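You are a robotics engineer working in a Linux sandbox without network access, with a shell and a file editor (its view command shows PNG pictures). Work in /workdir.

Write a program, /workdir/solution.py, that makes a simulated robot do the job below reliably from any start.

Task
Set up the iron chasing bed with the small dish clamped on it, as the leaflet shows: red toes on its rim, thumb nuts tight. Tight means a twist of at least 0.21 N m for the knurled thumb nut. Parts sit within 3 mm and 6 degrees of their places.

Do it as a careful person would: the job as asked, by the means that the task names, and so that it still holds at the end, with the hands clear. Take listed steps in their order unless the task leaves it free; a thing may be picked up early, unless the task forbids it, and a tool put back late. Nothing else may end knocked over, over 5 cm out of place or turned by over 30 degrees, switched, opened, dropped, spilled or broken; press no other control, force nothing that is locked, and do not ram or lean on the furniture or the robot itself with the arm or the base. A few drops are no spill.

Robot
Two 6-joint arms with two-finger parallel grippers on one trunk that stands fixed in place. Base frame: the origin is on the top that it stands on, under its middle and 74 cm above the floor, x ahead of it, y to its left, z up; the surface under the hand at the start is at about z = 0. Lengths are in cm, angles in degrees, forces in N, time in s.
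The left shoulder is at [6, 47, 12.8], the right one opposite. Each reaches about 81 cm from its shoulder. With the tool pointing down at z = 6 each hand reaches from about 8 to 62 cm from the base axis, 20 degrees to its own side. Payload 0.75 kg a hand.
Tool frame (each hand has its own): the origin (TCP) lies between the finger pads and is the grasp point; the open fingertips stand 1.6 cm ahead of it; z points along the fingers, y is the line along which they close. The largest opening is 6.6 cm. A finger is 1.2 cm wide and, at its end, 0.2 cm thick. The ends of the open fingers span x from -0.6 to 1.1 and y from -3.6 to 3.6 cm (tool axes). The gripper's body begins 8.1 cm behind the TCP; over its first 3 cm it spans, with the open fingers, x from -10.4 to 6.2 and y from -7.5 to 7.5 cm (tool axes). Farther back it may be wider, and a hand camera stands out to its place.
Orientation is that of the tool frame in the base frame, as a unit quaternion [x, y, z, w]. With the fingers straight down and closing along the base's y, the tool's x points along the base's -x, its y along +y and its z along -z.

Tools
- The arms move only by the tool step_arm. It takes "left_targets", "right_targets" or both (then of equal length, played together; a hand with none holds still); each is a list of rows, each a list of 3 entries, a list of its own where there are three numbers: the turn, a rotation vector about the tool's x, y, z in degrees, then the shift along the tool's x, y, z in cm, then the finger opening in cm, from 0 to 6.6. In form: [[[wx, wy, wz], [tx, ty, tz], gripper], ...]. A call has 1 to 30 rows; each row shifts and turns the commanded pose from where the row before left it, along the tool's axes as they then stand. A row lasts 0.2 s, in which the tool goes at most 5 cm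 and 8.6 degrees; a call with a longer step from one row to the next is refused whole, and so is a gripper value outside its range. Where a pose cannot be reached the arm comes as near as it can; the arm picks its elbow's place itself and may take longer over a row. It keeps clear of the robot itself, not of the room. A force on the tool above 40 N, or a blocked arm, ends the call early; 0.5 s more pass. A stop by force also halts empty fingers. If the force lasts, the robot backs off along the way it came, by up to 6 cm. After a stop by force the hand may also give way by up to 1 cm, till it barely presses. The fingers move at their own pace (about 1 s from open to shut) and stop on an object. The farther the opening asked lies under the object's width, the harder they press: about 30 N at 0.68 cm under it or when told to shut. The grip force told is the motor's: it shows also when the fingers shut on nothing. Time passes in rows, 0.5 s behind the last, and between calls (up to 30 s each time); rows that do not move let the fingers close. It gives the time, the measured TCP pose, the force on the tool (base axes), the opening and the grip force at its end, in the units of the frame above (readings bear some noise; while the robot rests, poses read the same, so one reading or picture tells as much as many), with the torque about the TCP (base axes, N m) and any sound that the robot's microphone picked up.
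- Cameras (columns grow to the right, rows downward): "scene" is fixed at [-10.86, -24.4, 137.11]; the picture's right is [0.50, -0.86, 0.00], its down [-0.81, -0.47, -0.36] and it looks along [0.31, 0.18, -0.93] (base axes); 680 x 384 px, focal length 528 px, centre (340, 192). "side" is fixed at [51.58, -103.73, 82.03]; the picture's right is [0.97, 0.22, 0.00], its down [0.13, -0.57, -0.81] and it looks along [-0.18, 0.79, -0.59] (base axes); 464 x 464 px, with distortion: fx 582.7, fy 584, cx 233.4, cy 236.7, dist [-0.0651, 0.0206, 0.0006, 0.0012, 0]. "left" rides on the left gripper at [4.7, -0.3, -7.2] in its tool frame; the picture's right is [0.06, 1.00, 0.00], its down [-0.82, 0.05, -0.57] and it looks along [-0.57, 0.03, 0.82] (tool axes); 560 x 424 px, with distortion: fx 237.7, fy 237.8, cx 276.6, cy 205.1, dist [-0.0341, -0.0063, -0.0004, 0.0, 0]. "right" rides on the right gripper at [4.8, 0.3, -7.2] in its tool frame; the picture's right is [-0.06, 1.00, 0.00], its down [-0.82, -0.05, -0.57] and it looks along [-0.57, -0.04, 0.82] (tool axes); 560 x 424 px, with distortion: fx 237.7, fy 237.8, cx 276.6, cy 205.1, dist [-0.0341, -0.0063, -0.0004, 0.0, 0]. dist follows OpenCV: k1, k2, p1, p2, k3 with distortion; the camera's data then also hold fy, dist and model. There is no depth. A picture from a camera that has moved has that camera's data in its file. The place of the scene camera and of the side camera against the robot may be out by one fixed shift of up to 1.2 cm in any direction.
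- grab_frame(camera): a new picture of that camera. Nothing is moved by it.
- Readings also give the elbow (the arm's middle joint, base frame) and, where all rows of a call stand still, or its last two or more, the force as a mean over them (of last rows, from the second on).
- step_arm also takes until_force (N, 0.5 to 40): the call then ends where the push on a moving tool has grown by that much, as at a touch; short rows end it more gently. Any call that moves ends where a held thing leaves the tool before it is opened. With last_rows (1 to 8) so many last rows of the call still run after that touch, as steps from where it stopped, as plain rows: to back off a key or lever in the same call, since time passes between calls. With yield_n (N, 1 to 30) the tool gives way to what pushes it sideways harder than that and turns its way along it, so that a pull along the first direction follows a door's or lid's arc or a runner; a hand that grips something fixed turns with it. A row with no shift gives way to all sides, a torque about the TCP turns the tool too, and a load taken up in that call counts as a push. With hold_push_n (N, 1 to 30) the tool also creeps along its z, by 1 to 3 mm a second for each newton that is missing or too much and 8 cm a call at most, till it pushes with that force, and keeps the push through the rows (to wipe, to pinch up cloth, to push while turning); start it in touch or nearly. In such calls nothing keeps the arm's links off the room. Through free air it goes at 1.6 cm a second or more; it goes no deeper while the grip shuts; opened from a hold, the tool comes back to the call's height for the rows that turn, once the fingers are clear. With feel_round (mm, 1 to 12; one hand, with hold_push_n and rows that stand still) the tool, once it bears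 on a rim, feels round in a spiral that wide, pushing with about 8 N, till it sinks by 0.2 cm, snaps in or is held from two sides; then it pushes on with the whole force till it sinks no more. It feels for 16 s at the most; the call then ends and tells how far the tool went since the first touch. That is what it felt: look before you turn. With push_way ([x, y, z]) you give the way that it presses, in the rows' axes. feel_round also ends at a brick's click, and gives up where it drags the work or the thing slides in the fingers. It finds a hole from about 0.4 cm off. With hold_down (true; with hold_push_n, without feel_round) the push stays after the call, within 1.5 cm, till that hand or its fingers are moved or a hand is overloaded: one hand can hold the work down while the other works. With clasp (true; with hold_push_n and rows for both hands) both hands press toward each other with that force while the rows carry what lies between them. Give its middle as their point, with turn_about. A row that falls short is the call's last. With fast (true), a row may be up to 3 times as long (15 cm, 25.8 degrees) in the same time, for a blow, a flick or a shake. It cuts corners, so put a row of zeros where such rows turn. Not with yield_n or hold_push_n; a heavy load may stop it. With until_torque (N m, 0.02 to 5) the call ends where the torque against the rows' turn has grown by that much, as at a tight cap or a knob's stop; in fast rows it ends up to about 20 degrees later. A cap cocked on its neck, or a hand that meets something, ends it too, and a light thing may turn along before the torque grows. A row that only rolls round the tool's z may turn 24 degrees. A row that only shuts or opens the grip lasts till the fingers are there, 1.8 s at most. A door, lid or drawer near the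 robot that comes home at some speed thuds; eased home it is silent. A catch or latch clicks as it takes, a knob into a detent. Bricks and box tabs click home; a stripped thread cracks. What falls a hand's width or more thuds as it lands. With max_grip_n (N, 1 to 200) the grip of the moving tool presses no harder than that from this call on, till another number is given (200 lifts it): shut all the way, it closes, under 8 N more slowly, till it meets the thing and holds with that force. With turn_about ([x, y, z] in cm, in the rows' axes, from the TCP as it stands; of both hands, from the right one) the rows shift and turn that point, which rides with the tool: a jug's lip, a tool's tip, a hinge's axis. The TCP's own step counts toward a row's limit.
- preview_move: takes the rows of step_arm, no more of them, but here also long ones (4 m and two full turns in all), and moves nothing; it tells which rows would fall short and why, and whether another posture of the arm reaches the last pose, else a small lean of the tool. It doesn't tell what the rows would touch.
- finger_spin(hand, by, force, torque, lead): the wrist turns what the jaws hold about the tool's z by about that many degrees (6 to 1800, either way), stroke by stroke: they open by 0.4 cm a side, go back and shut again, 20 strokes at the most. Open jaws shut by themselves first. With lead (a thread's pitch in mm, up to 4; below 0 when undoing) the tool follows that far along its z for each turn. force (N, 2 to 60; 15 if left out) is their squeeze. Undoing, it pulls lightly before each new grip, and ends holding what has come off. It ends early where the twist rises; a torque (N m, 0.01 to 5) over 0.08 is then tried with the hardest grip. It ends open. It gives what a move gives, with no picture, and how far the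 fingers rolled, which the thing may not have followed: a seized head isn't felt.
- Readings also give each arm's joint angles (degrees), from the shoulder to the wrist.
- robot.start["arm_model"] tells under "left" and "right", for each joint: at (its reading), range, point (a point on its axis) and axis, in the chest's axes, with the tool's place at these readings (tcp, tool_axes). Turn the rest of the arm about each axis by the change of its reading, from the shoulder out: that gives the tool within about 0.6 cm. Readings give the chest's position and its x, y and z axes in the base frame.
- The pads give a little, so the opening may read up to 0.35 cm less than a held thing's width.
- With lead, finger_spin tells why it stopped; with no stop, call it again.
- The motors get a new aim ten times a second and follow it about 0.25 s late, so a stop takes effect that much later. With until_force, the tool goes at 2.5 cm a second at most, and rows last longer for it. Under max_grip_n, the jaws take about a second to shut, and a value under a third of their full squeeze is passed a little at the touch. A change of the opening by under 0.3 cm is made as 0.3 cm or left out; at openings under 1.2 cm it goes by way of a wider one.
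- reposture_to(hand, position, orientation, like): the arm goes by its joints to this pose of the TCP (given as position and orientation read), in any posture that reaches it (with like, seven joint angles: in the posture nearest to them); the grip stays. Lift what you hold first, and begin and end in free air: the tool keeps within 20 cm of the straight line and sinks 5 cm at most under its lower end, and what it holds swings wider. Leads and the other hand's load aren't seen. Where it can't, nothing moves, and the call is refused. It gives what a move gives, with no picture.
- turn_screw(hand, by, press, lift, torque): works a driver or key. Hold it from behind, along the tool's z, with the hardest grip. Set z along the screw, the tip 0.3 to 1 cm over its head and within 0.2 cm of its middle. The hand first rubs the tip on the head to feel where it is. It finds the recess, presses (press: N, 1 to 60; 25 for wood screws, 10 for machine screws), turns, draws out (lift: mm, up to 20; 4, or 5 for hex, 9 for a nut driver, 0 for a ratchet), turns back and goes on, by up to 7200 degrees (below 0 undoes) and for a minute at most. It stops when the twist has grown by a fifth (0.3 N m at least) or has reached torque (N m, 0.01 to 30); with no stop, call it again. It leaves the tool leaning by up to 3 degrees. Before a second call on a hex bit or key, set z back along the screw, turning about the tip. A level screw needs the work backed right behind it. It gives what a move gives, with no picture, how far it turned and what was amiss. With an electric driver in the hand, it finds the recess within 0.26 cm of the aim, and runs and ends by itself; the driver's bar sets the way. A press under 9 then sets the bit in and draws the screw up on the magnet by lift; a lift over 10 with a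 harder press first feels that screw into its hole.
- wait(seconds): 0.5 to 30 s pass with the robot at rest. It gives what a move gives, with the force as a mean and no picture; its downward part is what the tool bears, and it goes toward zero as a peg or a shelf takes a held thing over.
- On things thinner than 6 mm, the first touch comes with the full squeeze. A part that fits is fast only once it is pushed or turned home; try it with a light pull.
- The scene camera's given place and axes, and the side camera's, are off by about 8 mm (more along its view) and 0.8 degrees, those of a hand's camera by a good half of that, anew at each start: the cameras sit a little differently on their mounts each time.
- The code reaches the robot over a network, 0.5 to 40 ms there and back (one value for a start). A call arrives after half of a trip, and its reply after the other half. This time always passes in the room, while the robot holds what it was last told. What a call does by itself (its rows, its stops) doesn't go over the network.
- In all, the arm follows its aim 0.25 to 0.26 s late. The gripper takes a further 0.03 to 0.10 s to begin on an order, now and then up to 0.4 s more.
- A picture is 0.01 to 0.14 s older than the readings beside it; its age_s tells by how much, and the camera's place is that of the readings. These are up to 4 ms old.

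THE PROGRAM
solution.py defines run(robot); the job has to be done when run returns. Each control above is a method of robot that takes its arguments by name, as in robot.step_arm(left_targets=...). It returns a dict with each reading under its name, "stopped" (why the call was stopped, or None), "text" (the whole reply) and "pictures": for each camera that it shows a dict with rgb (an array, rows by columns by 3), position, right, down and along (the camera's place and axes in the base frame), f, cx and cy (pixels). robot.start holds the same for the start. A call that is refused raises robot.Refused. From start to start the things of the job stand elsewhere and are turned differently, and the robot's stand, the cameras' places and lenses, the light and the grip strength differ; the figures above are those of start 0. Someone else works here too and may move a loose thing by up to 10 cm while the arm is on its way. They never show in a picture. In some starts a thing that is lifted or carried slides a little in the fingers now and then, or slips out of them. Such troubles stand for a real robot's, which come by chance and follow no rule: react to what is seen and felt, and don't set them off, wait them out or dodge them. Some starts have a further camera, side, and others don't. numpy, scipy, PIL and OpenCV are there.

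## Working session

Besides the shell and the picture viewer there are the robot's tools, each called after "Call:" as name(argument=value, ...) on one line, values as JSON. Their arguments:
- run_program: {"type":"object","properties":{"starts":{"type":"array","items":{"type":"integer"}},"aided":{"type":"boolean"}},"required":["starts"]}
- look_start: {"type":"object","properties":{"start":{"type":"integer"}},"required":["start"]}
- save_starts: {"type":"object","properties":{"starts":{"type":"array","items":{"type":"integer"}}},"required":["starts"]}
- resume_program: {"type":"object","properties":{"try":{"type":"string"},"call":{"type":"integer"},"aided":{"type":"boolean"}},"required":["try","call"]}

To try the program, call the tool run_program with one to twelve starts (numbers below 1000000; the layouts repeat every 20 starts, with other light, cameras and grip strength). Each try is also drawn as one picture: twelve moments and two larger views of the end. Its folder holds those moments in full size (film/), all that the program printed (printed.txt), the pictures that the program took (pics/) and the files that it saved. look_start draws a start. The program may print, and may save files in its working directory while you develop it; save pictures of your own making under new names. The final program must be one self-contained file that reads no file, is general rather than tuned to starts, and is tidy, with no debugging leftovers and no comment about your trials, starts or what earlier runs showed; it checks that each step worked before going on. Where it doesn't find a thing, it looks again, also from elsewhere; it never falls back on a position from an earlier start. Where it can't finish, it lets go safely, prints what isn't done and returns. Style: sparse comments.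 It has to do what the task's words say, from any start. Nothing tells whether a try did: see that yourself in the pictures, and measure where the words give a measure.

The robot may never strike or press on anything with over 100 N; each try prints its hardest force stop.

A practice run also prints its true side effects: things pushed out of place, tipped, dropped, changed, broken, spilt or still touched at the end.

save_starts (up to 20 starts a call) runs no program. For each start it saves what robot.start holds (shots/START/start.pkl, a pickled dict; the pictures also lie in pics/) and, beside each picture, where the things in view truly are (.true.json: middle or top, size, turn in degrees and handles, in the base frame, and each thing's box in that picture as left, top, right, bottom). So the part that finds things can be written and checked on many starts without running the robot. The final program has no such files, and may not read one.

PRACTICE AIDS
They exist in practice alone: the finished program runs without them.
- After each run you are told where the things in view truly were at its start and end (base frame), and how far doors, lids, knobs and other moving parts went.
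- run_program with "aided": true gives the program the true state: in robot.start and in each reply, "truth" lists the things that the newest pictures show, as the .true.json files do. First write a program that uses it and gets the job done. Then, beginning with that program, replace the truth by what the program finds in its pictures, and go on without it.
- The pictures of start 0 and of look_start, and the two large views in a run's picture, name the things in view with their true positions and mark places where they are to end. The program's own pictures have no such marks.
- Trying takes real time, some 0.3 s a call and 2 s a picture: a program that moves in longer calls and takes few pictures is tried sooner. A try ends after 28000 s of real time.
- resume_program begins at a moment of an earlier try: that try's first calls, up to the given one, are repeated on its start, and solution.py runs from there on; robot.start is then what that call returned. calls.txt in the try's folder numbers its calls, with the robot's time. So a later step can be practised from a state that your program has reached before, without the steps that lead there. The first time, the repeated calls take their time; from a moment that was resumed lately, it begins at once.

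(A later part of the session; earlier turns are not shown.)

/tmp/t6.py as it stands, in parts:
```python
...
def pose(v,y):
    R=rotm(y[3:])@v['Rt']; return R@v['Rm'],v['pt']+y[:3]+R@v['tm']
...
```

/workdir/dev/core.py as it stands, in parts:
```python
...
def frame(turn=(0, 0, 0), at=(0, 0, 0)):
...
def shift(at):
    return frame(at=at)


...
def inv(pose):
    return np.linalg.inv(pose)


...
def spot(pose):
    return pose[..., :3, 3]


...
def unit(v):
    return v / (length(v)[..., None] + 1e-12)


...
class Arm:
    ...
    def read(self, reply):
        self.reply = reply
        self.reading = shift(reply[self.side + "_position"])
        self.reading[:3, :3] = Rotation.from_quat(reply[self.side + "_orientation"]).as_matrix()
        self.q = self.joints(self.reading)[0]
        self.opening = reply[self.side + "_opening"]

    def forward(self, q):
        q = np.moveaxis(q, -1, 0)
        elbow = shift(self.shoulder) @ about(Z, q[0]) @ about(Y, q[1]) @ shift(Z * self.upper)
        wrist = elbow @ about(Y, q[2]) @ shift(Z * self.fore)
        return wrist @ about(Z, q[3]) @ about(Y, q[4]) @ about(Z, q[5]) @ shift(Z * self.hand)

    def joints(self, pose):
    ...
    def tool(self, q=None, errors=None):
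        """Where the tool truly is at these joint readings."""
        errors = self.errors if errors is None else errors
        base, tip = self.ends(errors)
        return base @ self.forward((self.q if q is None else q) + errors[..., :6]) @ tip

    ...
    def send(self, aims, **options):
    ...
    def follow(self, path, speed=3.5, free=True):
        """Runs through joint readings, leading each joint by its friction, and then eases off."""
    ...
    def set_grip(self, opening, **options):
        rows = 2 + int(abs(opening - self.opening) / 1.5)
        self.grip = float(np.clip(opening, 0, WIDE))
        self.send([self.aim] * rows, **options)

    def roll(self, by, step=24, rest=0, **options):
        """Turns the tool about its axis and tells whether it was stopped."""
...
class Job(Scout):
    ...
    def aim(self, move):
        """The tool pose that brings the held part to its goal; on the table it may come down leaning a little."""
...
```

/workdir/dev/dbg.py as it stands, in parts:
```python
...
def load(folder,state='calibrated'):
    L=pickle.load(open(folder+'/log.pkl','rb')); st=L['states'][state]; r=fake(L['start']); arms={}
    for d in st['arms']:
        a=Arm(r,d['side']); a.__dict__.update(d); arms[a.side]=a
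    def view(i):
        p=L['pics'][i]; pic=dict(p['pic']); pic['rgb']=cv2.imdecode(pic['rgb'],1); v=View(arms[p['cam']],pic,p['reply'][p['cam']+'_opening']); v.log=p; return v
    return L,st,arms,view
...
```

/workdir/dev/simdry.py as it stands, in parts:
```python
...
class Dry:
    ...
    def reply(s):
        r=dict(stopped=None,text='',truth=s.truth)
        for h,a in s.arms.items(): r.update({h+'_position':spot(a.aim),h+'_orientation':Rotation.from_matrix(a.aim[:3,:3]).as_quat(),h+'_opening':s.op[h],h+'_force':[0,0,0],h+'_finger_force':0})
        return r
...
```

```bash
cd /workdir; ls -la --time-style=full-iso runs/016_start*/log.txt runs/016_start*/solution.py | cut -c30-; sed -n '/== 9/,$p' runs/016_start205/log.txt | cut -c1-200
```

```text
5 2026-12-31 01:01:54.635785975 +0000 runs/016_start202/log.txt
4 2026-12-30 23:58:45.572251475 +0000 runs/016_start202/solution.py
5 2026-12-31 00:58:13.783777903 +0000 runs/016_start203/log.txt
4 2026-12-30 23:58:46.193514418 +0000 runs/016_start203/solution.py
1 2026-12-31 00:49:49.215759461 +0000 runs/016_start205/log.txt
4 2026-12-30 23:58:56.955724347 +0000 runs/016_start205/solution.py
4 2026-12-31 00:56:06.891773265 +0000 runs/016_start206/log.txt
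4 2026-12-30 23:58:45.723678826 +0000 runs/016_start206/solution.py
2 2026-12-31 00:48:50.547757317 +0000 runs/016_start216/log.txt
4 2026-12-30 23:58:56.306355655 +0000 runs/016_start216/solution.py
7 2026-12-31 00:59:52.331781505 +0000 runs/016_start217/log.txt
4 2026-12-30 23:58:45.551303626 +0000 runs/016_start217/solution.py
== 9 call 447 cpu 57
  455 lie_of thumb nut [15.59 -2.56  1.1 ] sh 0.67 T[ 0.01 -0.07  0.1 ] tilt 13/13
  455 choose thumb nut left cost 0.5 final True open 4.4 tilt 7->6 from [15.59 -2.56  1.1 ] to [40.1   5.84  8.8 ] q [-49.  57.  32.  -4.  98.  -6.]
  458 refit sh 0.62 d [ 0.03 -0.02 -0.07]
  463 pick held 2.52 F 24.6
  466 in_hand sh 0.61 d [-0.06 -0.02  0.04] [ 0.2 -0.  -0. ] op 2.52 T[ 0.04 -0.11  0.07] tilt 1/0
  466 refit sh 0.59 d [ 0.05  0.01 -0.04]
  467 slide miss [-0.02 -0.04  0.02] z 11.09
  467 settle miss [-0.02 -0.04  0.02]
  468 slide miss [-0.04 -0.05  0.34] z 10.21
  469 in_hand sh 0.69 d [-0.    0.01  0.01] [-0.1  0.3 -0. ] op 2.52 T[ 0.02 -0.05 -0.04] tilt 0/0
  469 refit sh 0.57 d [ 0.04 -0.02 -0.01]
  472 refit sh 0.61 d [ 0.1  -0.01 -0.  ]
  472 misplacement 1 off [ 0.03 -0.04  0.08] turn 2.1 sh 0.66 seat-T[ 0.  0. -0.] tilt 0/0
  475 refit sh 0.56 d [ 0.06 -0.02  0.05]
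   # 521 stopped in row 4 (left hand): the torque grew by the amount asked; the commanded pose is now the measured one
  521 roll by 280 stopped at q6 -113
  537 twist False q6 -94 [-3 3 5 6 5 4 2 4 10 -22 999 -0 18 23 28 25 23 28 26 17 6 -6 -2 4 -1 1 28]
   # 542 stopped in row 2 (left hand): the torque grew by the amount asked; the commanded pose is now the measured one
  542 roll by 280 stopped at q6 -138
  558 twist False q6 -119 [-21 999 -3 10 19 8 16 19 18 22 23 24 17 21 27 17 13 23]
  563 settle miss [-0.07  0.16 -0.22]
   # 565 stopped in row 4 (left hand): the torque grew by the amount asked; the commanded pose is now the measured one
  565 roll by 280 stopped at q6 -113
  571 twist True q6 -108 [-15 999 10 22 22 30 39 35]
  580 twist True q6 -9 [22 33 38 41]
  583 refit sh 0.59 d [0.06 0.   0.02]
  583 misplacement 1 off [ 0.01 -0.03  0.13] turn 0.7 sh 0.64 seat-T[-0.1   0.   -0.05] tilt 0/0
== 10 call 583 cpu 61
  589 lie_of thumb nut [12.07  2.72  0.99] sh 0.61 T[-0.02 -0.    0.09] tilt 179/180
  589 choose thumb nut left cost 40.1 final False open 4.4 tilt 45->45 from [12.07  2.72  0.99] to [ 9.   10.5   1.39] q [-105.   20.  127.   78.   40.   49.]
  592 refit sh 0.60 d [-0.07 -0.08 -0.13]
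  597 settle miss [ 0.15 -0.13  0.32]
  599 pick held 2.52 F 24.5
  603 in_hand sh 0.42 d [-0.1   0.01 -0.04] [ 0.1 -0.5 -0.3] op 2.52 T[ 0.03  0.08 -0.13] tilt 89/89
  615 lie_of thumb nut [ 9.2  10.45  1.4 ] sh 0.58 T[-0.02 -0.08  0.1 ] tilt 90/90
  615 choose thumb nut left cost 18.3 final False open 4.4 tilt 45->45 from [ 9.2  10.45  1.4 ] to [12.   15.    0.85] q [-104.   28.  113.   47.   65.   41.]
  618 refit sh 0.47 d [ 0.01 -0.   -0.01]
  622 pick held 2.51 F 24.6
  625 in_hand sh 0.72 d [-0.18  0.    0.17] [-0.1  1.4 -0. ] op 2.51 T[-0.02  0.11 -0.02] tilt 3/2
  635 lie_of thumb nut [12.1  14.94  0.95] sh 0.77 T[-0.03  0.02  0.05] tilt 0/0
  635 choose thumb nut left cost 0.0 final True open 4.4 tilt 0->0 from [12.1  14.94  0.95] to [27.52 13.15  8.8 ] q [-56.  23.  88.  -3.  70.   2.]
  638 refit sh 0.68 d [-0.01 -0.05 -0.05]
  645 pick held 2.53 F 24.4
  648 in_hand sh 0.67 d [-0.03  0.02 -0.02] [-0.3  1.3  0. ] op 2.53 T[-0.08 -0.02  0.02] tilt 1/1
  648 refit sh 0.60 d [0.03 0.04 0.03]
  649 slide miss [-0.21 -0.06 -0.08] z 11.05
  650 settle miss [ 0.02 -0.02 -0.08]
  651 slide miss [-0.07 -0.01  0.36] z 10.29
  652 in_hand sh 0.75 d [-0.02 -0.    0.04] [-0.1  0.5  0. ] op 2.52 T[-0.05 -0.02  0.02] tilt 0/0
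  652 refit sh 0.58 d [0.04 0.07 0.01]
  655 refit sh 0.47 d [0.02 0.02 0.06]
  655 misplacement 1 off [ 0.01 -0.04 -0.02] turn 0.3 sh 0.58 seat-T[-0.   -0.03 -0.  ] tilt 0/0
  658 refit sh 0.65 d [0.01 0.03 0.02]
   # 697 stopped in row 4 (left hand): the torque grew by the amount asked; the commanded pose is now the measured one
  697 roll by 280 stopped at q6 -120
  704 twist True q6 -114 [0 5 3 11 5 8 3 19 -16 999 -5 20 23 26 28 33 42]
  726 twist False q6 9 [19 25 25 29 25 20 26 17 21 12 17 13 10 -4 -5 -2]
   # 731 stopped in row 4 (left hand): the torque grew by the amount asked; the commanded pose is now the measured one
  731 roll by 280 stopped at q6 -112
   # 745 stopped in row 4 (left hand): the held thing left the tool; the commanded pose is now the measured one
  745 roll by 1 stopped at q6 -93
  747 twist False q6 -90 [-15 999 12 27 29 32 21 30 18 20 9 18 -4 0 -1 -6 999 1 0]
  752 settle miss [-1.3  -1.13 -0.08]
a thumb nut does not draw tight
  758 refit sh 0.13 d [ 0.11 -0.05 -0.04]
   # 761 stopped in row 7 (left hand): the force on the tool passed its limit at 40 N (the readings are from after the 
the left arm was stopped: stopped in row 7 (left hand): the force on the tool passed its limit at 40 N (the readings are from after the stop); the commanded pose is now the measured one
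   # 762 ['stops so far: 1, the hardest at 40 N']
   # 763 ['stops so far: 1, the hardest at 40 N']
   # 765 ['stops so far: 1, the hardest at 40 N']
  766 refit sh 0.13 d [ 0.05  0.1  -0.05]
   # 767 ['stops so far: 1, the hardest at 40 N']
   # 768 ['stops so far: 1, the hardest at 40 N']
   # 769 ['stops so far: 1, the hardest at 40 N']
   # 770 ['stops so far: 1, the hardest at 40 N']
   # 771 ['stops so far: 1, the hardest at 40 N']
a thumb nut does not draw tight
   # 772 ['stops so far: 1, the hardest at 40 N']
   # 773 ['stops so far: 1, the hardest at 40 N']
   # 775 ['stops so far: 1, the hardest at 40 N']
  776 refit sh 0.13 d [-0.01  0.07  0.09]
   # 777 ['stops so far: 1, the hardest at 40 N']
   # 778 ['stops so far: 1, the hardest at 40 N']
   # 779 ['stops so far: 1, the hardest at 40 N']
   # 780 ['stops so far: 1, the hardest at 40 N']
   # 781 stopped in row 4 (left hand): the held thing left the tool; the commanded pose is now the measured one
  781 roll by 280 stopped at q6 -103
   # 782 ['stops so far: 1, the hardest at 40 N']
   # 783 ['stops so far: 1, the hardest at 40 N']
   # 784 ['stops so far: 1, the hardest at 40 N']
   # 785 ['stops so far: 1, the hardest at 40 N']
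   # 786 ['stops so far: 1, the hardest at 40 N']
   # 787 ['stops so far: 1, the hardest at 40 N']
   # 788 ['stops so far: 1, the hardest at 40 N']
   # 789 ['stops so far: 1, the hardest at 40 N']
   # 790 ['stops so far: 1, the hardest at 40 N']
   # 791 ['stops so far: 1, the hardest at 40 N']
   # 792 ['stops so far: 1, the hardest at 40 N']
   # 793 ['stops so far: 1, the hardest at 40 N']
   # 794 ['stops so far: 1, the hardest at 40 N']
   # 795 ['stops so far: 1, the hardest at 40 N']
   # 796 ['stops so far: 1, the hardest at 40 N']
   # 797 ['stops so far: 1, the hardest at 40 N']
  797 twist False q6 -80 [-6 999 3 2 -3 4 0 2 -2 0 0 -2 -0 0 -1 2 -1 1]
   # 798 ['stops so far: 1, the hardest at 40 N']
   # 799 ['stops so far: 1, the hardest at 40 N']
   # 800 ['stops so far: 1, the hardest at 40 N']
   # 801 ['stops so far: 1, the hardest at 40 N']
a thumb nut does not draw tight
   # 802 ['stops so far: 1, the hardest at 40 N']
   # 803 ['stops so far: 1, the hardest at 40 N']
NOT FINISHED a thumb nut could not be tightened
   # 805 ['stops so far: 1, the hardest at 40 N']
== end call 805 cpu 78
```

```bash
cd /workdir; for s in 202 216 217 206; do echo "#### $s"; grep -B7 -A1 -E "^the|^no |^a " runs/016_start$s/log.txt | cut -c1-190; done
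```

```text
#### 202
  274 settle miss [ 0.    0.01 -0.07]
  275 slide miss [-0.04  0.05  0.17] z 10.88
  276 slide miss [-0.01  0.    0.16] z 9.68
  277 slide miss [-0.04 -0.02  0.19] z 8.51
  278 slide miss [-0.04 -0.04  0.16] z 7.28
  279 slide miss [-0.05 -0.09  0.36] z 5.93
  280 in_hand sh 0.24 d [-0.03  0.   -0.04] [-0.1  1.  -0. ] op 1.91 T[-0.05 -0.13  0.09] tilt 1/180
the pillar has slipped
  294 lie_of pillar [13.66 14.98  1.92] sh 0.51 T[-0.06  0.07  0.12] tilt 1/180
--
  308 settle miss [ 0.02 -0.03 -0.03]
  309 slide miss [ 0.03 -0.05  0.02] z 10.81
  310 slide miss [-0.06 -0.02  0.13] z 9.72
  311 slide miss [-0.02  0.03 -0.13] z 8.27
  312 slide miss [-0.05 -0.07 -0.06] z 7.13
  313 slide miss [-0.02 -0.04  0.37] z 6.01
  314 in_hand sh 0.23 d [-0.26  0.    0.27] [-0.1  0.8 -0. ] op 1.91 T[ 0.08 -0.29 -0.2 ] tilt 0/179
the pillar has slipped
  319 settle miss [-0.09  0.18 -0.03]
--
  527 refit sh 0.55 d [ 0.08 -0.04 -0.  ]
  528 slide miss [-0.02 -0.03 -0.02] z 10.49
  529 slide miss [-0.01  0.17  0.98] z 9.98
  530 slide miss [0.19 0.26 1.51] z 9.18
  531 slide miss [-0.03 -0.13  0.48] z 10.16
  532 in_hand sh 0.66 d [ 0.14 -0.02 -0.21] [ -0.4 -20.6   0.5] op 1.91 T[-0.12 -0.   -0.22] tilt 19/21
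  532 refit sh 0.50 d [ 0.1  -0.05  0.02]
the clamp finger sits askew in the fingers
  547 lie_of clamp finger [ 28.4  -20.12   1.53] sh 0.66 T[0.01 0.1  0.03] tilt 4/0
--
== 11 call 884 cpu 81
  892 lie_of thumb nut [ 18.43 -36.96   1.41] sh 0.40 T[-0.11  0.07  0.11] tilt 90/90
  892 choose thumb nut right cost 25.1 final False open 4.4 tilt 15->0 from [ 18.43 -36.96   1.41] to [ 31.5  -30.     2.39] q [ 34.  15. 115.   1.  51.   2.]
   # 893 right hand would fall short: row 29, 30 (row 29: the arm would meet the robot's body; short by 0.5 cm and 0.0 degrees; no clear posture reac
   # 894 right hand would fall short: row 29, 30 (row 29: the arm would meet the robot's body; short by 0.5 cm and 0.0 degrees; no clear posture reac
   # 895 right hand would fall short: row 29, 30 (row 29: the arm would meet the robot's body; short by 0.5 cm and 0.0 degrees; no clear posture reac
   # 896 right hand would fall short: row 29, 30 (row 29: the arm would meet the robot's body; short by 0.5 cm and 0.0 degrees; no clear posture reac
the right arm would run into the robot
  903 lie_of thumb nut [ 18.42 -36.97   1.36] sh 0.54 T[-0.12  0.06  0.06] tilt 89/90
  903 choose thumb nut right cost 25.6 final False open 4.4 tilt 15->0 from [ 18.42 -36.97   1.36] to [ 31.5  -30.     2.39] q [ 35.  14. 115.   1.  52.  93.]
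   # 904 right hand would fall short: row 30 (row 30: the arm would meet the robot's body; short by 0.6 cm and 0.0 degrees; no clear posture reaches 
   # 905 right hand would fall short: row 30 (row 30: the arm would meet the robot's body; short by 0.6 cm and 0.0 degrees; no clear posture reaches 
   # 906 right hand would fall short: row 30 (row 30: the arm would meet the robot's body; short by 0.6 cm and 0.0 degrees; no clear posture reaches 
   # 907 right hand would fall short: row 30 (row 30: the arm would meet the robot's body; short by 0.6 cm and 0.0 degrees; no clear posture reaches 
the right arm would run into the robot
  914 lie_of thumb nut [ 18.41 -36.98   1.4 ] sh 0.49 T[-0.13  0.05  0.1 ] tilt 90/90
#### 216
  638 slide miss [0.05 0.02 0.34] z 10.32
  639 in_hand sh 0.73 d [-0.02 -0.01 -0.03] [ 0.1  1.  -0.1] op 2.52 T[ 0.06 -0.03  0.01] tilt 0/0
  639 refit sh 0.56 d [ 0.01 -0.01 -0.03]
  642 refit sh 0.56 d [ 0.02 -0.03 -0.02]
  642 misplacement 1 off [ 0.04 -0.04  0.05] turn 0.4 sh 0.79 seat-T[-0.   -0.03 -0.  ] tilt 0/0
  645 refit sh 0.64 d [ 0.01 -0.    0.04]
   # 646 stopped in row 9 (left hand): the force on the tool passed its limit at 42 N (the readings are from after the 
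the left arm was stopped: stopped in row 9 (left hand): the force on the tool passed its limit at 42 N (the readings are from after the stop); the commanded pose is now the measured one
   # 647 ['stops so far: 1, the hardest at 42 N']
--
   # 706 ['stops so far: 1, the hardest at 42 N']
  706 twist True q6 -2 [-6 -9 2 9 21 24 31 39 45]
   # 707 ['stops so far: 1, the hardest at 42 N']
   # 708 ['stops so far: 1, the hardest at 42 N']
  709 refit sh 0.61 d [-0.02 -0.03 -0.05]
  709 misplacement 1 off [ 0.04 -0.03  0.06] turn 1.4 sh 0.67 seat-T[-0.   -0.03 -0.05] tilt 0/0
== 11 call 709 cpu 77
no thumb nut was found
   # 710 ['stops so far: 1, the hardest at 42 N']
#### 217
== 0 call 105 cpu 17
  111 lie_of stake [ 48.   -31.32   1.55] sh 0.46 T[0.14 0.01 0.05] tilt 27/25
  111 choose stake right cost 2.4 final True open 6.0 tilt 12->15 from [ 48.   -31.32   1.55] to [37.37  8.45  3.6 ] q [60. 68. 22.  1. 73. -2.]
  114 refit sh 0.44 d [ 0.    0.05 -0.02]
  121 pick held 4.3 F 29.5
  125 in_hand sh 0.34 d [-0.18  0.01  0.18] [-0.3 -2.4  0. ] op 4.3 T[ 0.11  0.2  -0.07] tilt 2/1
  125 refit sh 0.48 d [-0.01  0.06 -0.05]
the stake sits askew in the fingers
  141 lie_of stake [ 48.05 -31.32   1.52] sh 0.44 T[ 0.19  0.02 -0.08] tilt 25/25
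  141 choose stake right cost 2.4 final True open 6.0 tilt 10->15 from [ 48.05 -31.32   1.52] to [37.37  8.45  3.6 ] q [60. 68. 22.  1. 73. -2.]
  144 refit sh 0.47 d [-0.04  0.   -0.03]
  150 pick held 4.29 F 29.7
  154 in_hand sh 0.37 d [-0.11  0.    0.07] [-0.  -1.7  0. ] op 4.29 T[ 0.03  0.16 -0.01] tilt 1/1
  154 refit sh 0.51 d [-0.03  0.04 -0.03]
the stake sits askew in the fingers
  161 settle miss [-0.15 -0.1  -0.16]
  170 lie_of stake [ 48.1  -31.32   1.58] sh 0.43 T[0.14 0.02 0.08] tilt 25/25
  170 choose stake right cost 2.3 final True open 6.0 tilt 10->15 from [ 48.1  -31.32   1.58] to [37.37  8.45  3.6 ] q [60. 68. 22.  1. 73. -2.]
  173 refit sh 0.47 d [-0.02  0.02 -0.08]
  177 pick held 4.28 F 29.9
  181 in_hand sh 0.32 d [-0.09  0.01  0.5 ] [-0.1 -4.1  0. ] op 4.28 T[0.   0.19 0.01] tilt 4/3
  181 refit sh 0.47 d [ 0.01  0.06 -0.04]
the stake sits askew in the fingers
  186 settle miss [-0.24  0.1  -0.07]
  195 lie_of stake [ 48.11 -31.15   1.6 ] sh 0.46 T[ 0.15 -0.01  0.  ] tilt 27/26
  195 choose stake right cost 2.4 final True open 6.0 tilt 12->15 from [ 48.11 -31.15   1.6 ] to [37.37  8.45  3.6 ] q [60. 68. 22.  1. 73. -2.]
  198 refit sh 0.45 d [-0.    0.   -0.05]
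  203 pick held 4.28 F 29.9
  207 in_hand sh 0.36 d [-0.15  0.01  0.19] [-0.3 -2.9  0.1] op 4.28 T[ 0.11  0.27 -0.  ] tilt 2/0
  207 refit sh 0.49 d [ 0.01  0.01 -0.2 ]
the stake sits askew in the fingers
  213 settle miss [-0.15  0.11 -0.12]
--
== 10 call 636 cpu 63
  642 lie_of thumb nut [17.79 -8.98  0.97] sh 0.67 T[ 0.06 -0.08  0.07] tilt 1/0
  642 choose thumb nut left cost 0.0 final True open 4.4 tilt 0->0 from [17.79 -8.98  0.97] to [36.71 16.82  8.8 ] q [-44.  28.  80.  -1.  71.  -4.]
   # 643 left hand would fall short: row 1 (row 1: the arm is stretched; short by 0.7 cm and 1.0 degrees; another posture of the arm reaches the last
   # 644 left hand would fall short: row 1 (row 1: the arm is stretched; short by 0.7 cm and 1.0 degrees; another posture of the arm reaches the last
   # 645 left hand would fall short: row 1 (row 1: the arm is stretched; short by 0.7 cm and 1.0 degrees; another posture of the arm reaches the last
   # 646 left hand would fall short: row 1 (row 1: the arm is stretched; short by 0.7 cm and 1.0 degrees; another posture of the arm reaches the last
the left arm would run into the robot
   # 647 ['left hand out of reach, approached as far as the arm can: row 1 (row 1: the arm is stretched; short by 0.7 cm and 0.0 degrees)']
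the left arm was stopped: out of reach
  653 lie_of thumb nut [17.79 -8.99  1.  ] sh 0.56 T[ 0.05 -0.09  0.1 ] tilt 3/0
#### 206
== 1 call 135 cpu 18
  141 lie_of ring [44.19 -9.9   1.76] sh 0.63 T[ 0.07  0.15 -0.04] tilt 0/0
  141 choose ring right cost 5.5 final True open 3.8 tilt 15->15 from [44.19 -9.9   1.76] to [36.04 10.62  4.5 ] q [  63.   66.   24.  -10.   78. -144.]
  144 refit sh 0.64 d [ 0.01 -0.06  0.03]
  149 pick held 2.23 F 21.9
  153 in_hand sh 0.64 d [0.03 0.05 0.04] [-0.5  3.9  0.1] op 2.19 T[ 0.02  0.12 -0.05] tilt 4/4
  153 refit sh 0.62 d [ 0.01 -0.01 -0.02]
the ring sits askew in the fingers
  169 lie_of ring [44.09 -9.88  1.88] sh 0.68 T[0.07 0.07 0.08] tilt 0/0
```

```bash
cd /workdir; for s in 202 203 205 206 216 217; do echo "## $s $(grep -m1 -o 'F [0-9.]*' runs/016_start$s/log.txt)"; grep -E "twist" runs/016_start$s/log.txt | cut -c1-150; done; grep -B8 -A12 -m1 "held thing left" runs/016_start205/log.txt | cut -c1-190; awk '$1>=505 && $1<=531' runs/016_start202/log.txt | cut -c1-170
cat > /tmp/f1.py <<'E'
import pickle,sys,numpy as np
np.set_printoptions(precision=2,suppress=True,linewidth=200)
def show(run,a,b):
    for f in pickle.load(open(f'/workdir/runs/{run}/log.pkl','rb'))['fol']:
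        if a<=f['n']<=b: print(f['n'],f['side'][0],f['tag'][-25:],'move',f['goal']-f['q0'],'miss',f['q']-f['goal'],'q',f['q'].round(),'band',f['band'][:5,0],f['band'][:5,1],'F',f['F'])
show(sys.argv[1],int(sys.argv[2]),int(sys.argv[3]))
E
python3 /tmp/f1.py 016_start216 640 648; python3 /tmp/f1.py 016_start217 630 650
```

```text
## 202 F 33.0
  742 twist True q6 139 [4 7 3 3 6 2 9 -16 999 2 20 30 36 36]
  764 twist True q6 5 [12 7 10 10 -8 -6 -7 -4 -1 3 15 18 26 28 36 41]
  871 twist True q6 -113 [0 4 6 2 6 4 0 17 -35 999 -12 4 15 17 15 21 30 31 31 38 40]
  881 twist True q6 -12 [21 32 42 40]
  1030 twist True q6 -114 [6 0 5 6 4 4 3 19 -27 999 -7 15 18 17 28 31 35 36]
  1039 twist True q6 -10 [17 34 39]
## 203 F 32.8
  611 twist True q6 -68 [2 6 5 6 3 5 4 3 -28 999 -6 14 23 24 31 34 41]
  630 twist False q6 11 [21 37 28 29 27 27 21 20 19 15 11 12 3 -14 2 -11]
  650 twist False q6 -120 [-17 999 -4 -1 1 -5 -5 -10 -13 3 17 23 15 21 24 26 28 25]
  663 twist True q6 -113 [-27 999 -8 16 25 33 37 37]
  672 twist True q6 -10 [21 37 34]
  778 twist True q6 -70 [1 6 7 1 10 7 3 -1 -24 999 -5 13 25 23 28 37 41]
  786 twist True q6 -10 [25 27 28 41 34]
  874 twist True q6 -115 [8 7 6 6 4 3 5 15 -36 999 -11 8 17 25 26 33 41]
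  896 twist False q6 10 [15 32 29 33 30 32 29 17 21 20 18 10 5 9 5 2]
  907 twist True q6 -111 [-20 999 4 20 35 40]
  928 twist False q6 13 [22 40 33 32 30 25 20 24 22 17 21 13 11 5 -0 2]
  937 twist True q6 -108 [-7 999 12 25 35 43]
  946 twist True q6 -9 [27 45 44]
## 205 F 25.1
  537 twist False q6 -94 [-3 3 5 6 5 4 2 4 10 -22 999 -0 18 23 28 25 23 28 26 17 6 -6 -2 4 -1 1 28]
  558 twist False q6 -119 [-21 999 -3 10 19 8 16 19 18 22 23 24 17 21 27 17 13 23]
  571 twist True q6 -108 [-15 999 10 22 22 30 39 35]
  580 twist True q6 -9 [22 33 38 41]
  704 twist True q6 -114 [0 5 3 11 5 8 3 19 -16 999 -5 20 23 26 28 33 42]
  726 twist False q6 9 [19 25 25 29 25 20 26 17 21 12 17 13 10 -4 -5 -2]
  747 twist False q6 -90 [-15 999 12 27 29 32 21 30 18 20 9 18 -4 0 -1 -6 999 1 0]
  797 twist False q6 -80 [-6 999 3 2 -3 4 0 2 -2 0 0 -2 -0 0 -1 2 -1 1]
## 206 F 22.1
  547 twist True q6 -119 [3 4 4 4 7 4 5 21 -36 999 -16 6 23 31 35 38]
  569 twist False q6 4 [24 30 31 30 30 29 28 31 11 21 18 18 21 16 14 16]
  580 twist True q6 -114 [-15 999 5 16 38 45]
  601 twist False q6 6 [24 34 31 26 27 24 23 21 20 20 21 20 15 17 11 10]
  611 twist True q6 -110 [-20 999 4 26 39 41]
  620 twist True q6 -11 [18 33 33 34 34]
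  728 twist True q6 -52 [6 7 -0 7 -1 6 2 5 -17 999 4 26 34 37]
  743 twist True q6 -5 [0 -3 9 14 22 28 31 39 44]
  828 twist True q6 143 [6 1 4 8 5 7 2 -23 999 2 18 23 24 29 36 33]
  849 twist True q6 8 [2 -0 0 6 5 2 5 12 16 17 23 26 29 35 36]
## 216 F 32.2
  558 twist True q6 -62 [2 8 5 6 5 5 7 5 -32 999 -14 7 21 26 30 38 40]
  567 twist True q6 -10 [18 36 43]
  693 twist True q6 133 [6 3 1 4 5 2 4 -28 999 -4 13 25 30 36 37]
  706 twist True q6 -2 [-6 -9 2 9 21 24 31 39 45]
  828 twist True q6 118 [5 1 5 6 9 7 1 -34 999 -4 8 25 34 35]
  837 twist True q6 -9 [29 39 43]
## 217 F 29.5
  620 twist True q6 -26 [3 5 0 9 5 4 1 3 5 -26 999 -2 13 30 29 34 39]
  633 twist True q6 -6 [21 23 26 33 32 38 46]
  725 twist True q6 -84 [5 3 4 7 10 4 2 6 -33 999 -14 4 14 19 24 29 34 37]
  747 twist False q6 7 [2 11 11 6 11 9 9 9 14 18 21 19 21 23 28 28]
  758 twist True q6 -127 [-19 999 -4 20 38 36]
  777 twist True q6 9 [15 10 8 9 -3 -6 -7 -4 -2 -1 6 14 22 22 35 38]
  862 twist True q6 -114 [5 0 7 7 4 7 3 22 -40 999 -15 3 12 15 22 26 33 34 36]
  881 twist False q6 13 [27 26 26 27 16 17 18 20 16 7 -9 -6 -0 -0 0 -3]
  889 twist True q6 -112 [-15 999 6 27 35 37]
  911 twist False q6 12 [20 30 35 28 27 28 28 22 18 18 15 7 -3 1 5 -3]
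  930 twist True q6 -98 [-14 999 4 20 26 31 29 28 28 10 18 19 39 42]
  939 twist True q6 -8 [26 33 39]
  362 in_hand sh 0.63 d [ 0.    0.01 -0.  ] [-0.1 -1.1 -0. ] op 1.95 T[-0.06  0.02 -0.02] tilt 1/2
  362 refit sh 0.38 d [ 0.06 -0.05  0.04]
  365 refit sh 0.54 d [ 0.03 -0.06  0.04]
  365 misplacement 1 off [ 0.11 -0.03  0.01] turn 0.5 sh 0.66 seat-T[-0.05  0.   -0.05] tilt 0/0
== 7 call 365 cpu 40
  371 lie_of clamp finger [ 28.33 -22.52   1.53] sh 0.69 T[-0.09  0.01  0.03] tilt 1/0
  371 choose clamp finger right cost 6.0 final True open 3.6 tilt 30->30 from [ 28.33 -22.52   1.53] to [27.25 13.62  6.85] q [ 63.  65.  26.  26.  73. 117.]
  374 refit sh 0.79 d [-0.03  0.03 -0.17]
   # 379 stopped in row 6 (right hand): the held thing left the tool; the commanded pose is now the measured one
the right arm was stopped: stopped in row 6 (right hand): the held thing left the tool; the commanded pose is now the measured one
  393 take_stock missing [] cpu 49
  399 lie_of clamp finger [ 28.18 -22.66   1.48] sh 0.72 T[-0.04 -0.03 -0.02] tilt 1/0
  399 choose clamp finger right cost 6.7 final True open 3.6 tilt 30->30 from [ 28.18 -22.66   1.48] to [27.25 13.62  6.85] q [ 63.  65.  26.  26.  73. 117.]
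  402 refit sh 0.77 d [-0.01  0.01 -0.13]
  406 pick held 1.95 F 25.2
  409 in_hand sh 0.75 d [-0.02 -0.01  0.04] [ 0.1 -0.4  0.1] op 1.95 T[-0.04  0.01 -0.04] tilt 1/1
  409 refit sh 0.60 d [0.01 0.07 0.02]
  410 slide miss [-0.01 -0.04 -1.11] z 9.47
  412 settle miss [ 0.03  0.01 -0.02]
  413 slide miss [-0.09 -0.04 -0.58] z 8.80
  414 slide miss [-0.03  0.08  0.28] z 8.11
  512 settle miss [ 0.05  0.01 -0.08]
  513 slide miss [0.15 0.15 1.01] z 10.14
  514 slide miss [0.13 0.24 0.93] z 11.57
  515 in_hand sh 0.72 d [ 0.01  0.01 -0.04] [-0.1 -1.4 -0. ] op 1.91 T[-0.12  0.06 -0.12] tilt 1/2
  515 refit sh 0.46 d [ 0.08 -0.07  0.  ]
  516 slide miss [0.06 0.02 0.21] z 12.58
  517 slide miss [ 0.06 -0.27 -0.24] z 10.19
  523 settle miss [ 0.    0.04 -0.07]
  524 slide miss [-0.06 -0.01  0.06] z 9.29
  525 slide miss [0.06 0.1  1.03] z 8.84
  526 slide miss [-0.01 -0.05  0.37] z 9.71
  527 in_hand sh 0.76 d [ 0.   -0.   -0.14] [ 0.  -4.4 -0.1] op 1.91 T[-0.08  0.06 -0.05] tilt 3/4
  527 refit sh 0.55 d [ 0.08 -0.04 -0.  ]
  528 slide miss [-0.02 -0.03 -0.02] z 10.49
  529 slide miss [-0.01  0.17  0.98] z 9.98
  530 slide miss [0.19 0.26 1.51] z 9.18
  531 slide miss [-0.03 -0.13  0.48] z 10.16
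641 l slide move [-0.38 -6.53  0.06 -0.52  6.48  0.42] miss [-0.31 -0.03 -0.39 -0.13 -0.07 -0.32] q [-52.   5. 109.   3.  39. -10.] band [ 1.67 -0.12  0.14 -2.97 -0.33] [0.12 0.57 1.01 0.8  0.25] F [2.0, -3.3, 1.1]
644 l tighten move [  1.85  19.98 -26.51  -4.56  35.68  10.97] miss [ 0.81 -0.1  -0.18 -3.05 -0.49  2.54] q [-50.  25.  82.  -5.  74.   3.] band [ 1.67 -0.12  0.14 -2.97 -0.33] [0.12 0.57 1.01 0.8  0.25] F [3.1, -2.7, 2.9]
648 l slide move [ 0.17 -2.14 -4.88  0.06  7.02 -0.06] miss [ 1.15  0.38  0.17 -2.03  0.05  4.72] q [-49.  22.  80.  -5.  78.   6.] band [ 1.02 -0.04  0.29 -2.    0.07] [0.05 0.59 0.98 0.6  0.33] F [4.9, -5.1, 1.3]
635 l slide move [-0.    1.35 -7.19  0.    5.85  0.01] miss [-0.03 -0.65 -0.59  0.02  0.61 -0.66] q [-47.  63.  16.  -1.  99.  -4.] band [-0.01 -0.87  0.39 -0.08 -0.13] [0.1  0.96 0.52 0.2  0.12] F [-10.9, 11.4, -3.5]
638 l choose/examine move [-25.13  -1.32  11.57 -11.89  -8.14 -20.49] miss [-0.06  4.05 -8.58  0.25  3.99 -1.42] q [-72.  66.  19. -13.  95. -25.] band [-0.01 -0.87  0.39 -0.08 -0.13] [0.1  0.96 0.52 0.2  0.12] F [-1.1, 3.0, -2.4]
641 l choose/examine move [-11.52  -3.28   7.26  23.53  -3.43 -69.71] miss [  0.25   5.13 -10.55   0.43   4.94   1.6 ] q [-83.  68.  16.  11.  96. -94.] band [ 0.03 -1.83  1.35 -0.31 -1.08] [0.09 0.77 0.33 0.25 0.31] F [-0.3, -4.4, -1.6]
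649 l choose/examine move [ 10.98  -9.78  21.66 -24.47 -10.17   8.03] miss [-0.12 -1.17  2.25 -0.42 -1.95  2.64] q [-72.  62.  28. -14.  90. -82.] band [-0.15 -2.55  2.07 -0.56 -1.98] [0.13 1.2  0.77 0.1  0.49] F [6.4, -21.1, 1.5]
```

```bash
cd /workdir; cat > dev/prev.py <<'E'


import time
np.set_printoptions(precision=2,suppress=True,linewidth=190)
def run(robot):
    job=Job(robot); arm=job.left
    def extra(): return [l for l in arm.reply['text'].split('\n') if l and not l.startswith(('left_','right_','chest'))]
    def centre(tag):
        a=arm.joints(arm.aim)[0]; r=[]
        for s in(1,-1):
            arm.send(arm.forward(np.array([a+s*2.5]*5))); r.append(arm.q-a-s*2.5)
        arm.send(arm.forward(np.array([a]*3))); print(tag,'centre',(r[0]+r[1])/2,'half',(r[1]-r[0])/2)
    def sync(pose):
        t=arm.reply['clock']; q0=arm.q.copy()
        arm.read(robot.reposture_to(hand='left',position=spot(pose).tolist(),orientation=Rotation.from_matrix(pose[:3,:3]).as_quat().tolist(),like=arm.reply['left_joint angles']))
        arm.aim=pose; print('sync',arm.reply['clock']-t,arm.q-q0,extra())
    home=np.array([-48,28,70,0,80,0.]); arm.follow([home]); centre('first'); centre('again')
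    print(arm.roll(100,12,2,until_torque=0.02),extra()); arm.roll(-arm.q[5]); centre('after stop')
    sync(arm.forward(home)); centre('synced')
    arm.send([arm.aim@frame([3,0,0],[0.5,0,0])]); arm.aim=arm.forward(home); centre('spoilt')
    sync(arm.reading); centre('synced to reading')
    arm.follow([[-48,58,24,0,96,0.]]); centre('far'); far=arm.aim
    for d in (0.6,0.9,1.2,1.5,3):
        r=robot.preview_move(left_targets=[[[0,0,0],(inv(far)[:3,:3]@unit(spot(far)-arm.hand*far[:3,2]-arm.shoulder)*d).tolist(),6.6]]); P=shift(unit(spot(far)-arm.hand*far[:3,2]-arm.shoulder)*d)@far; print(d,arm.joints(P),r['text'][:150])
    try: arm.send([P]*4)
    except Trouble as e: print(e,extra(),arm.q)
    arm.aim=P; arm.send([far]*5); print('back',arm.q,arm.joints(far)[0],extra()); centre('back as if aim stayed')
    sync(far); centre('synced far')
    arm.follow([[-48,35,75,0,70,0.]]); print(arm.tool()[2,3]); arm.set_grip(3.8); sync(arm.aim); print(arm.opening)
E
cat dev/core.py dev/prev.py > solution.py
```

```text
(no output)
```

Call:
run_program(starts=[2], aided=true)

```text
start 2: the program ran to its end; ended at 61 s after 45 calls; force stops 0; side effects: none; picture: runs/017_start2/film.png
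truly, at the start (base frame, cm): iron chasing bed middle [31.0, 2.5, 4.7], turned -90.0 degrees; round steel stake middle [42.6, -36.5, 1.5], turned 67.0 degrees; wooden backing ring middle [39.5, -18.0, 1.8], turned -90.0 degrees; small scribed dish middle [27.3, 32.2, 2.0], turned -100.0 degrees; clamp pillar middle [14.4, 11.7, 1.8], turned 155.0 degrees; red-toed clamp finger middle [27.4, -20.0, 1.5], turned 163.0 degrees; clamp pillar middle [12.5, -1.6, 0.9], turned 94.0 degrees; red-toed clamp finger middle [46.9, -29.4, 0.9], turned -90.0 degrees; clamp pillar middle [14.6, 25.9, 1.8], turned 95.0 degrees; red-toed clamp finger middle [32.5, -29.0, 1.5], turned 88.0 degrees; knurled thumb nut middle [19.7, -22.6, 1.9], turned 105.0 degrees; knurled thumb nut middle [18.1, -36.9, 1.3], turned 179.0 degrees; knurled thumb nut middle [12.8, -15.5, 0.9], turned 62.0 degrees; beige felt board middle [31.0, 2.5, 0.5], turned -90.0 degrees; leaflet middle [57.9, 4.0, 13.3], turned -90.0 degrees
truly, at the end (base frame, cm): iron chasing bed middle [31.0, 2.5, 4.7], turned -90.0 degrees; round steel stake middle [42.6, -36.5, 1.5], turned 67.0 degrees; wooden backing ring middle [39.5, -18.0, 1.8], turned -90.0 degrees; small scribed dish middle [27.3, 32.2, 2.0], turned -100.0 degrees; clamp pillar middle [14.4, 11.7, 1.8], turned 155.0 degrees; red-toed clamp finger middle [27.4, -20.0, 1.5], turned 163.0 degrees; clamp pillar middle [12.5, -1.6, 0.9], turned 94.0 degrees; red-toed clamp finger middle [46.9, -29.4, 0.9], turned -90.0 degrees; clamp pillar middle [14.6, 25.9, 1.8], turned 95.0 degrees; red-toed clamp finger middle [32.5, -29.0, 1.5], turned 88.0 degrees; knurled thumb nut middle [19.7, -22.6, 1.9], turned 105.0 degrees; knurled thumb nut middle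 [18.1, -36.9, 1.3], turned 179.0 degrees; knurled thumb nut middle [12.8, -15.5, 0.9], turned 62.0 degrees; beige felt board middle [31.0, 2.5, 0.5], turned -90.0 degrees; leaflet middle [57.9, 4.0, 13.3], turned -90.0 degrees
first centre [-0.12  0.35 -0.09 -0.1   0.15 -0.2 ] half [-0.07  0.68  0.13  0.22  0.1  -0.08]
again centre [-0.02  0.28 -0.06 -0.02  0.12 -0.08] half [ 0.05  0.34  0.71  0.26 -0.11  0.01]
False ['clock: 14.4', "left joints allow a turn about the tool's z of: [70.0, -270.0]"]
after stop centre [-0.16  0.15  0.16 -0.01 -0.02 -0.21] half [0.14 0.68 0.29 0.2  0.13 0.19]
sync 0.8000000000000007 [0.01 0.98 0.21 0.21 0.29 0.09] ['clock: 21.0']
synced centre [ 0.09  1.01  0.65 -0.15 -0.07  0.13] half [0.02 0.73 0.16 0.08 0.27 0.12]
spoilt centre [ 1.32  0.01  2.19 -2.99 -0.68  1.84] half [ 0.36  0.67  0.18 -0.05  0.34  0.29]
sync 0.7000000000000028 [-0.01  0.39  0.01 -0.01  0.21 -0.  ] ['clock: 31.1']
synced to reading centre [ 0.18  0.97  0.54 -0.08  0.12  0.34] half [0.09 0.68 0.12 0.02 0.11 0.24]
far centre [-0.04  1.42  0.3   0.03 -0.03  0.15] half [-0.04  0.81  0.26  0.15  0.05  0.16]
0.6 (array([-48.11,  60.68,  17.64,   0.24,  99.2 ,   0.02]), np.True_) every row is in reach
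0.9 (array([-48.11,  62.76,  13.44,   0.24, 101.32,   0.03]), np.True_) every row is in reach
1.2 (array([-48.11,  65.9 ,   7.09,   0.24, 104.52,   0.04]), np.True_) every row is in reach
1.5 (array([-48.11,  69.42,   0.  ,   0.25, 108.1 ,   0.06]), np.False_) left hand would fall short: row 1 (row 1: the arm is stretched; short by 0.3 cm and 0.0 degrees; no clear posture reaches the last pose from here; it 
3 (array([-48.11,  69.42,   0.  ,   0.25, 108.1 ,   0.06]), np.False_) left hand would fall short: row 1 (row 1: the arm is stretched; short by 1.8 cm and 0.0 degrees; no clear posture reaches the last pose from here; it 
the left arm was stopped: out of reach ['clock: 43.6', 'left hand out of reach, approached as far as the arm can: row 1 (row 1: the arm is stretched; short by 1.8 cm and 0.0 degrees)', "left joints allow a turn about the tool's z of: [170.0, -170.0]"] [-48.09  67.92   5.97   0.19 105.69   0.12]
back [-48.    52.01  37.22   0.01  89.9    0.16] [-48.11  57.57  23.93   0.23  96.02   0.01] ['clock: 45.4', "left joints allow a turn about the tool's z of: [170.0, -170.0]"]
back as if aim stayed centre [-0.05 -5.06 13.   -0.02 -6.2   0.12] half [ 0.05  0.36  1.26  0.05 -0.24  0.4 ]
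sync 1.0 [ -0.06   6.14 -11.72   0.09   6.25  -0.2 ] ['clock: 51.3']
synced far centre [-0.    1.54 -0.34  0.02  0.41  0.06] half [-0.    0.58  0.57  0.07 -0.26  0.04]
7.519999999985135
sync 0.6999999999999957 [-0.01  0.01 -0.03 -0.    0.02 -0.01] ['clock: 60.8']
3.8
```

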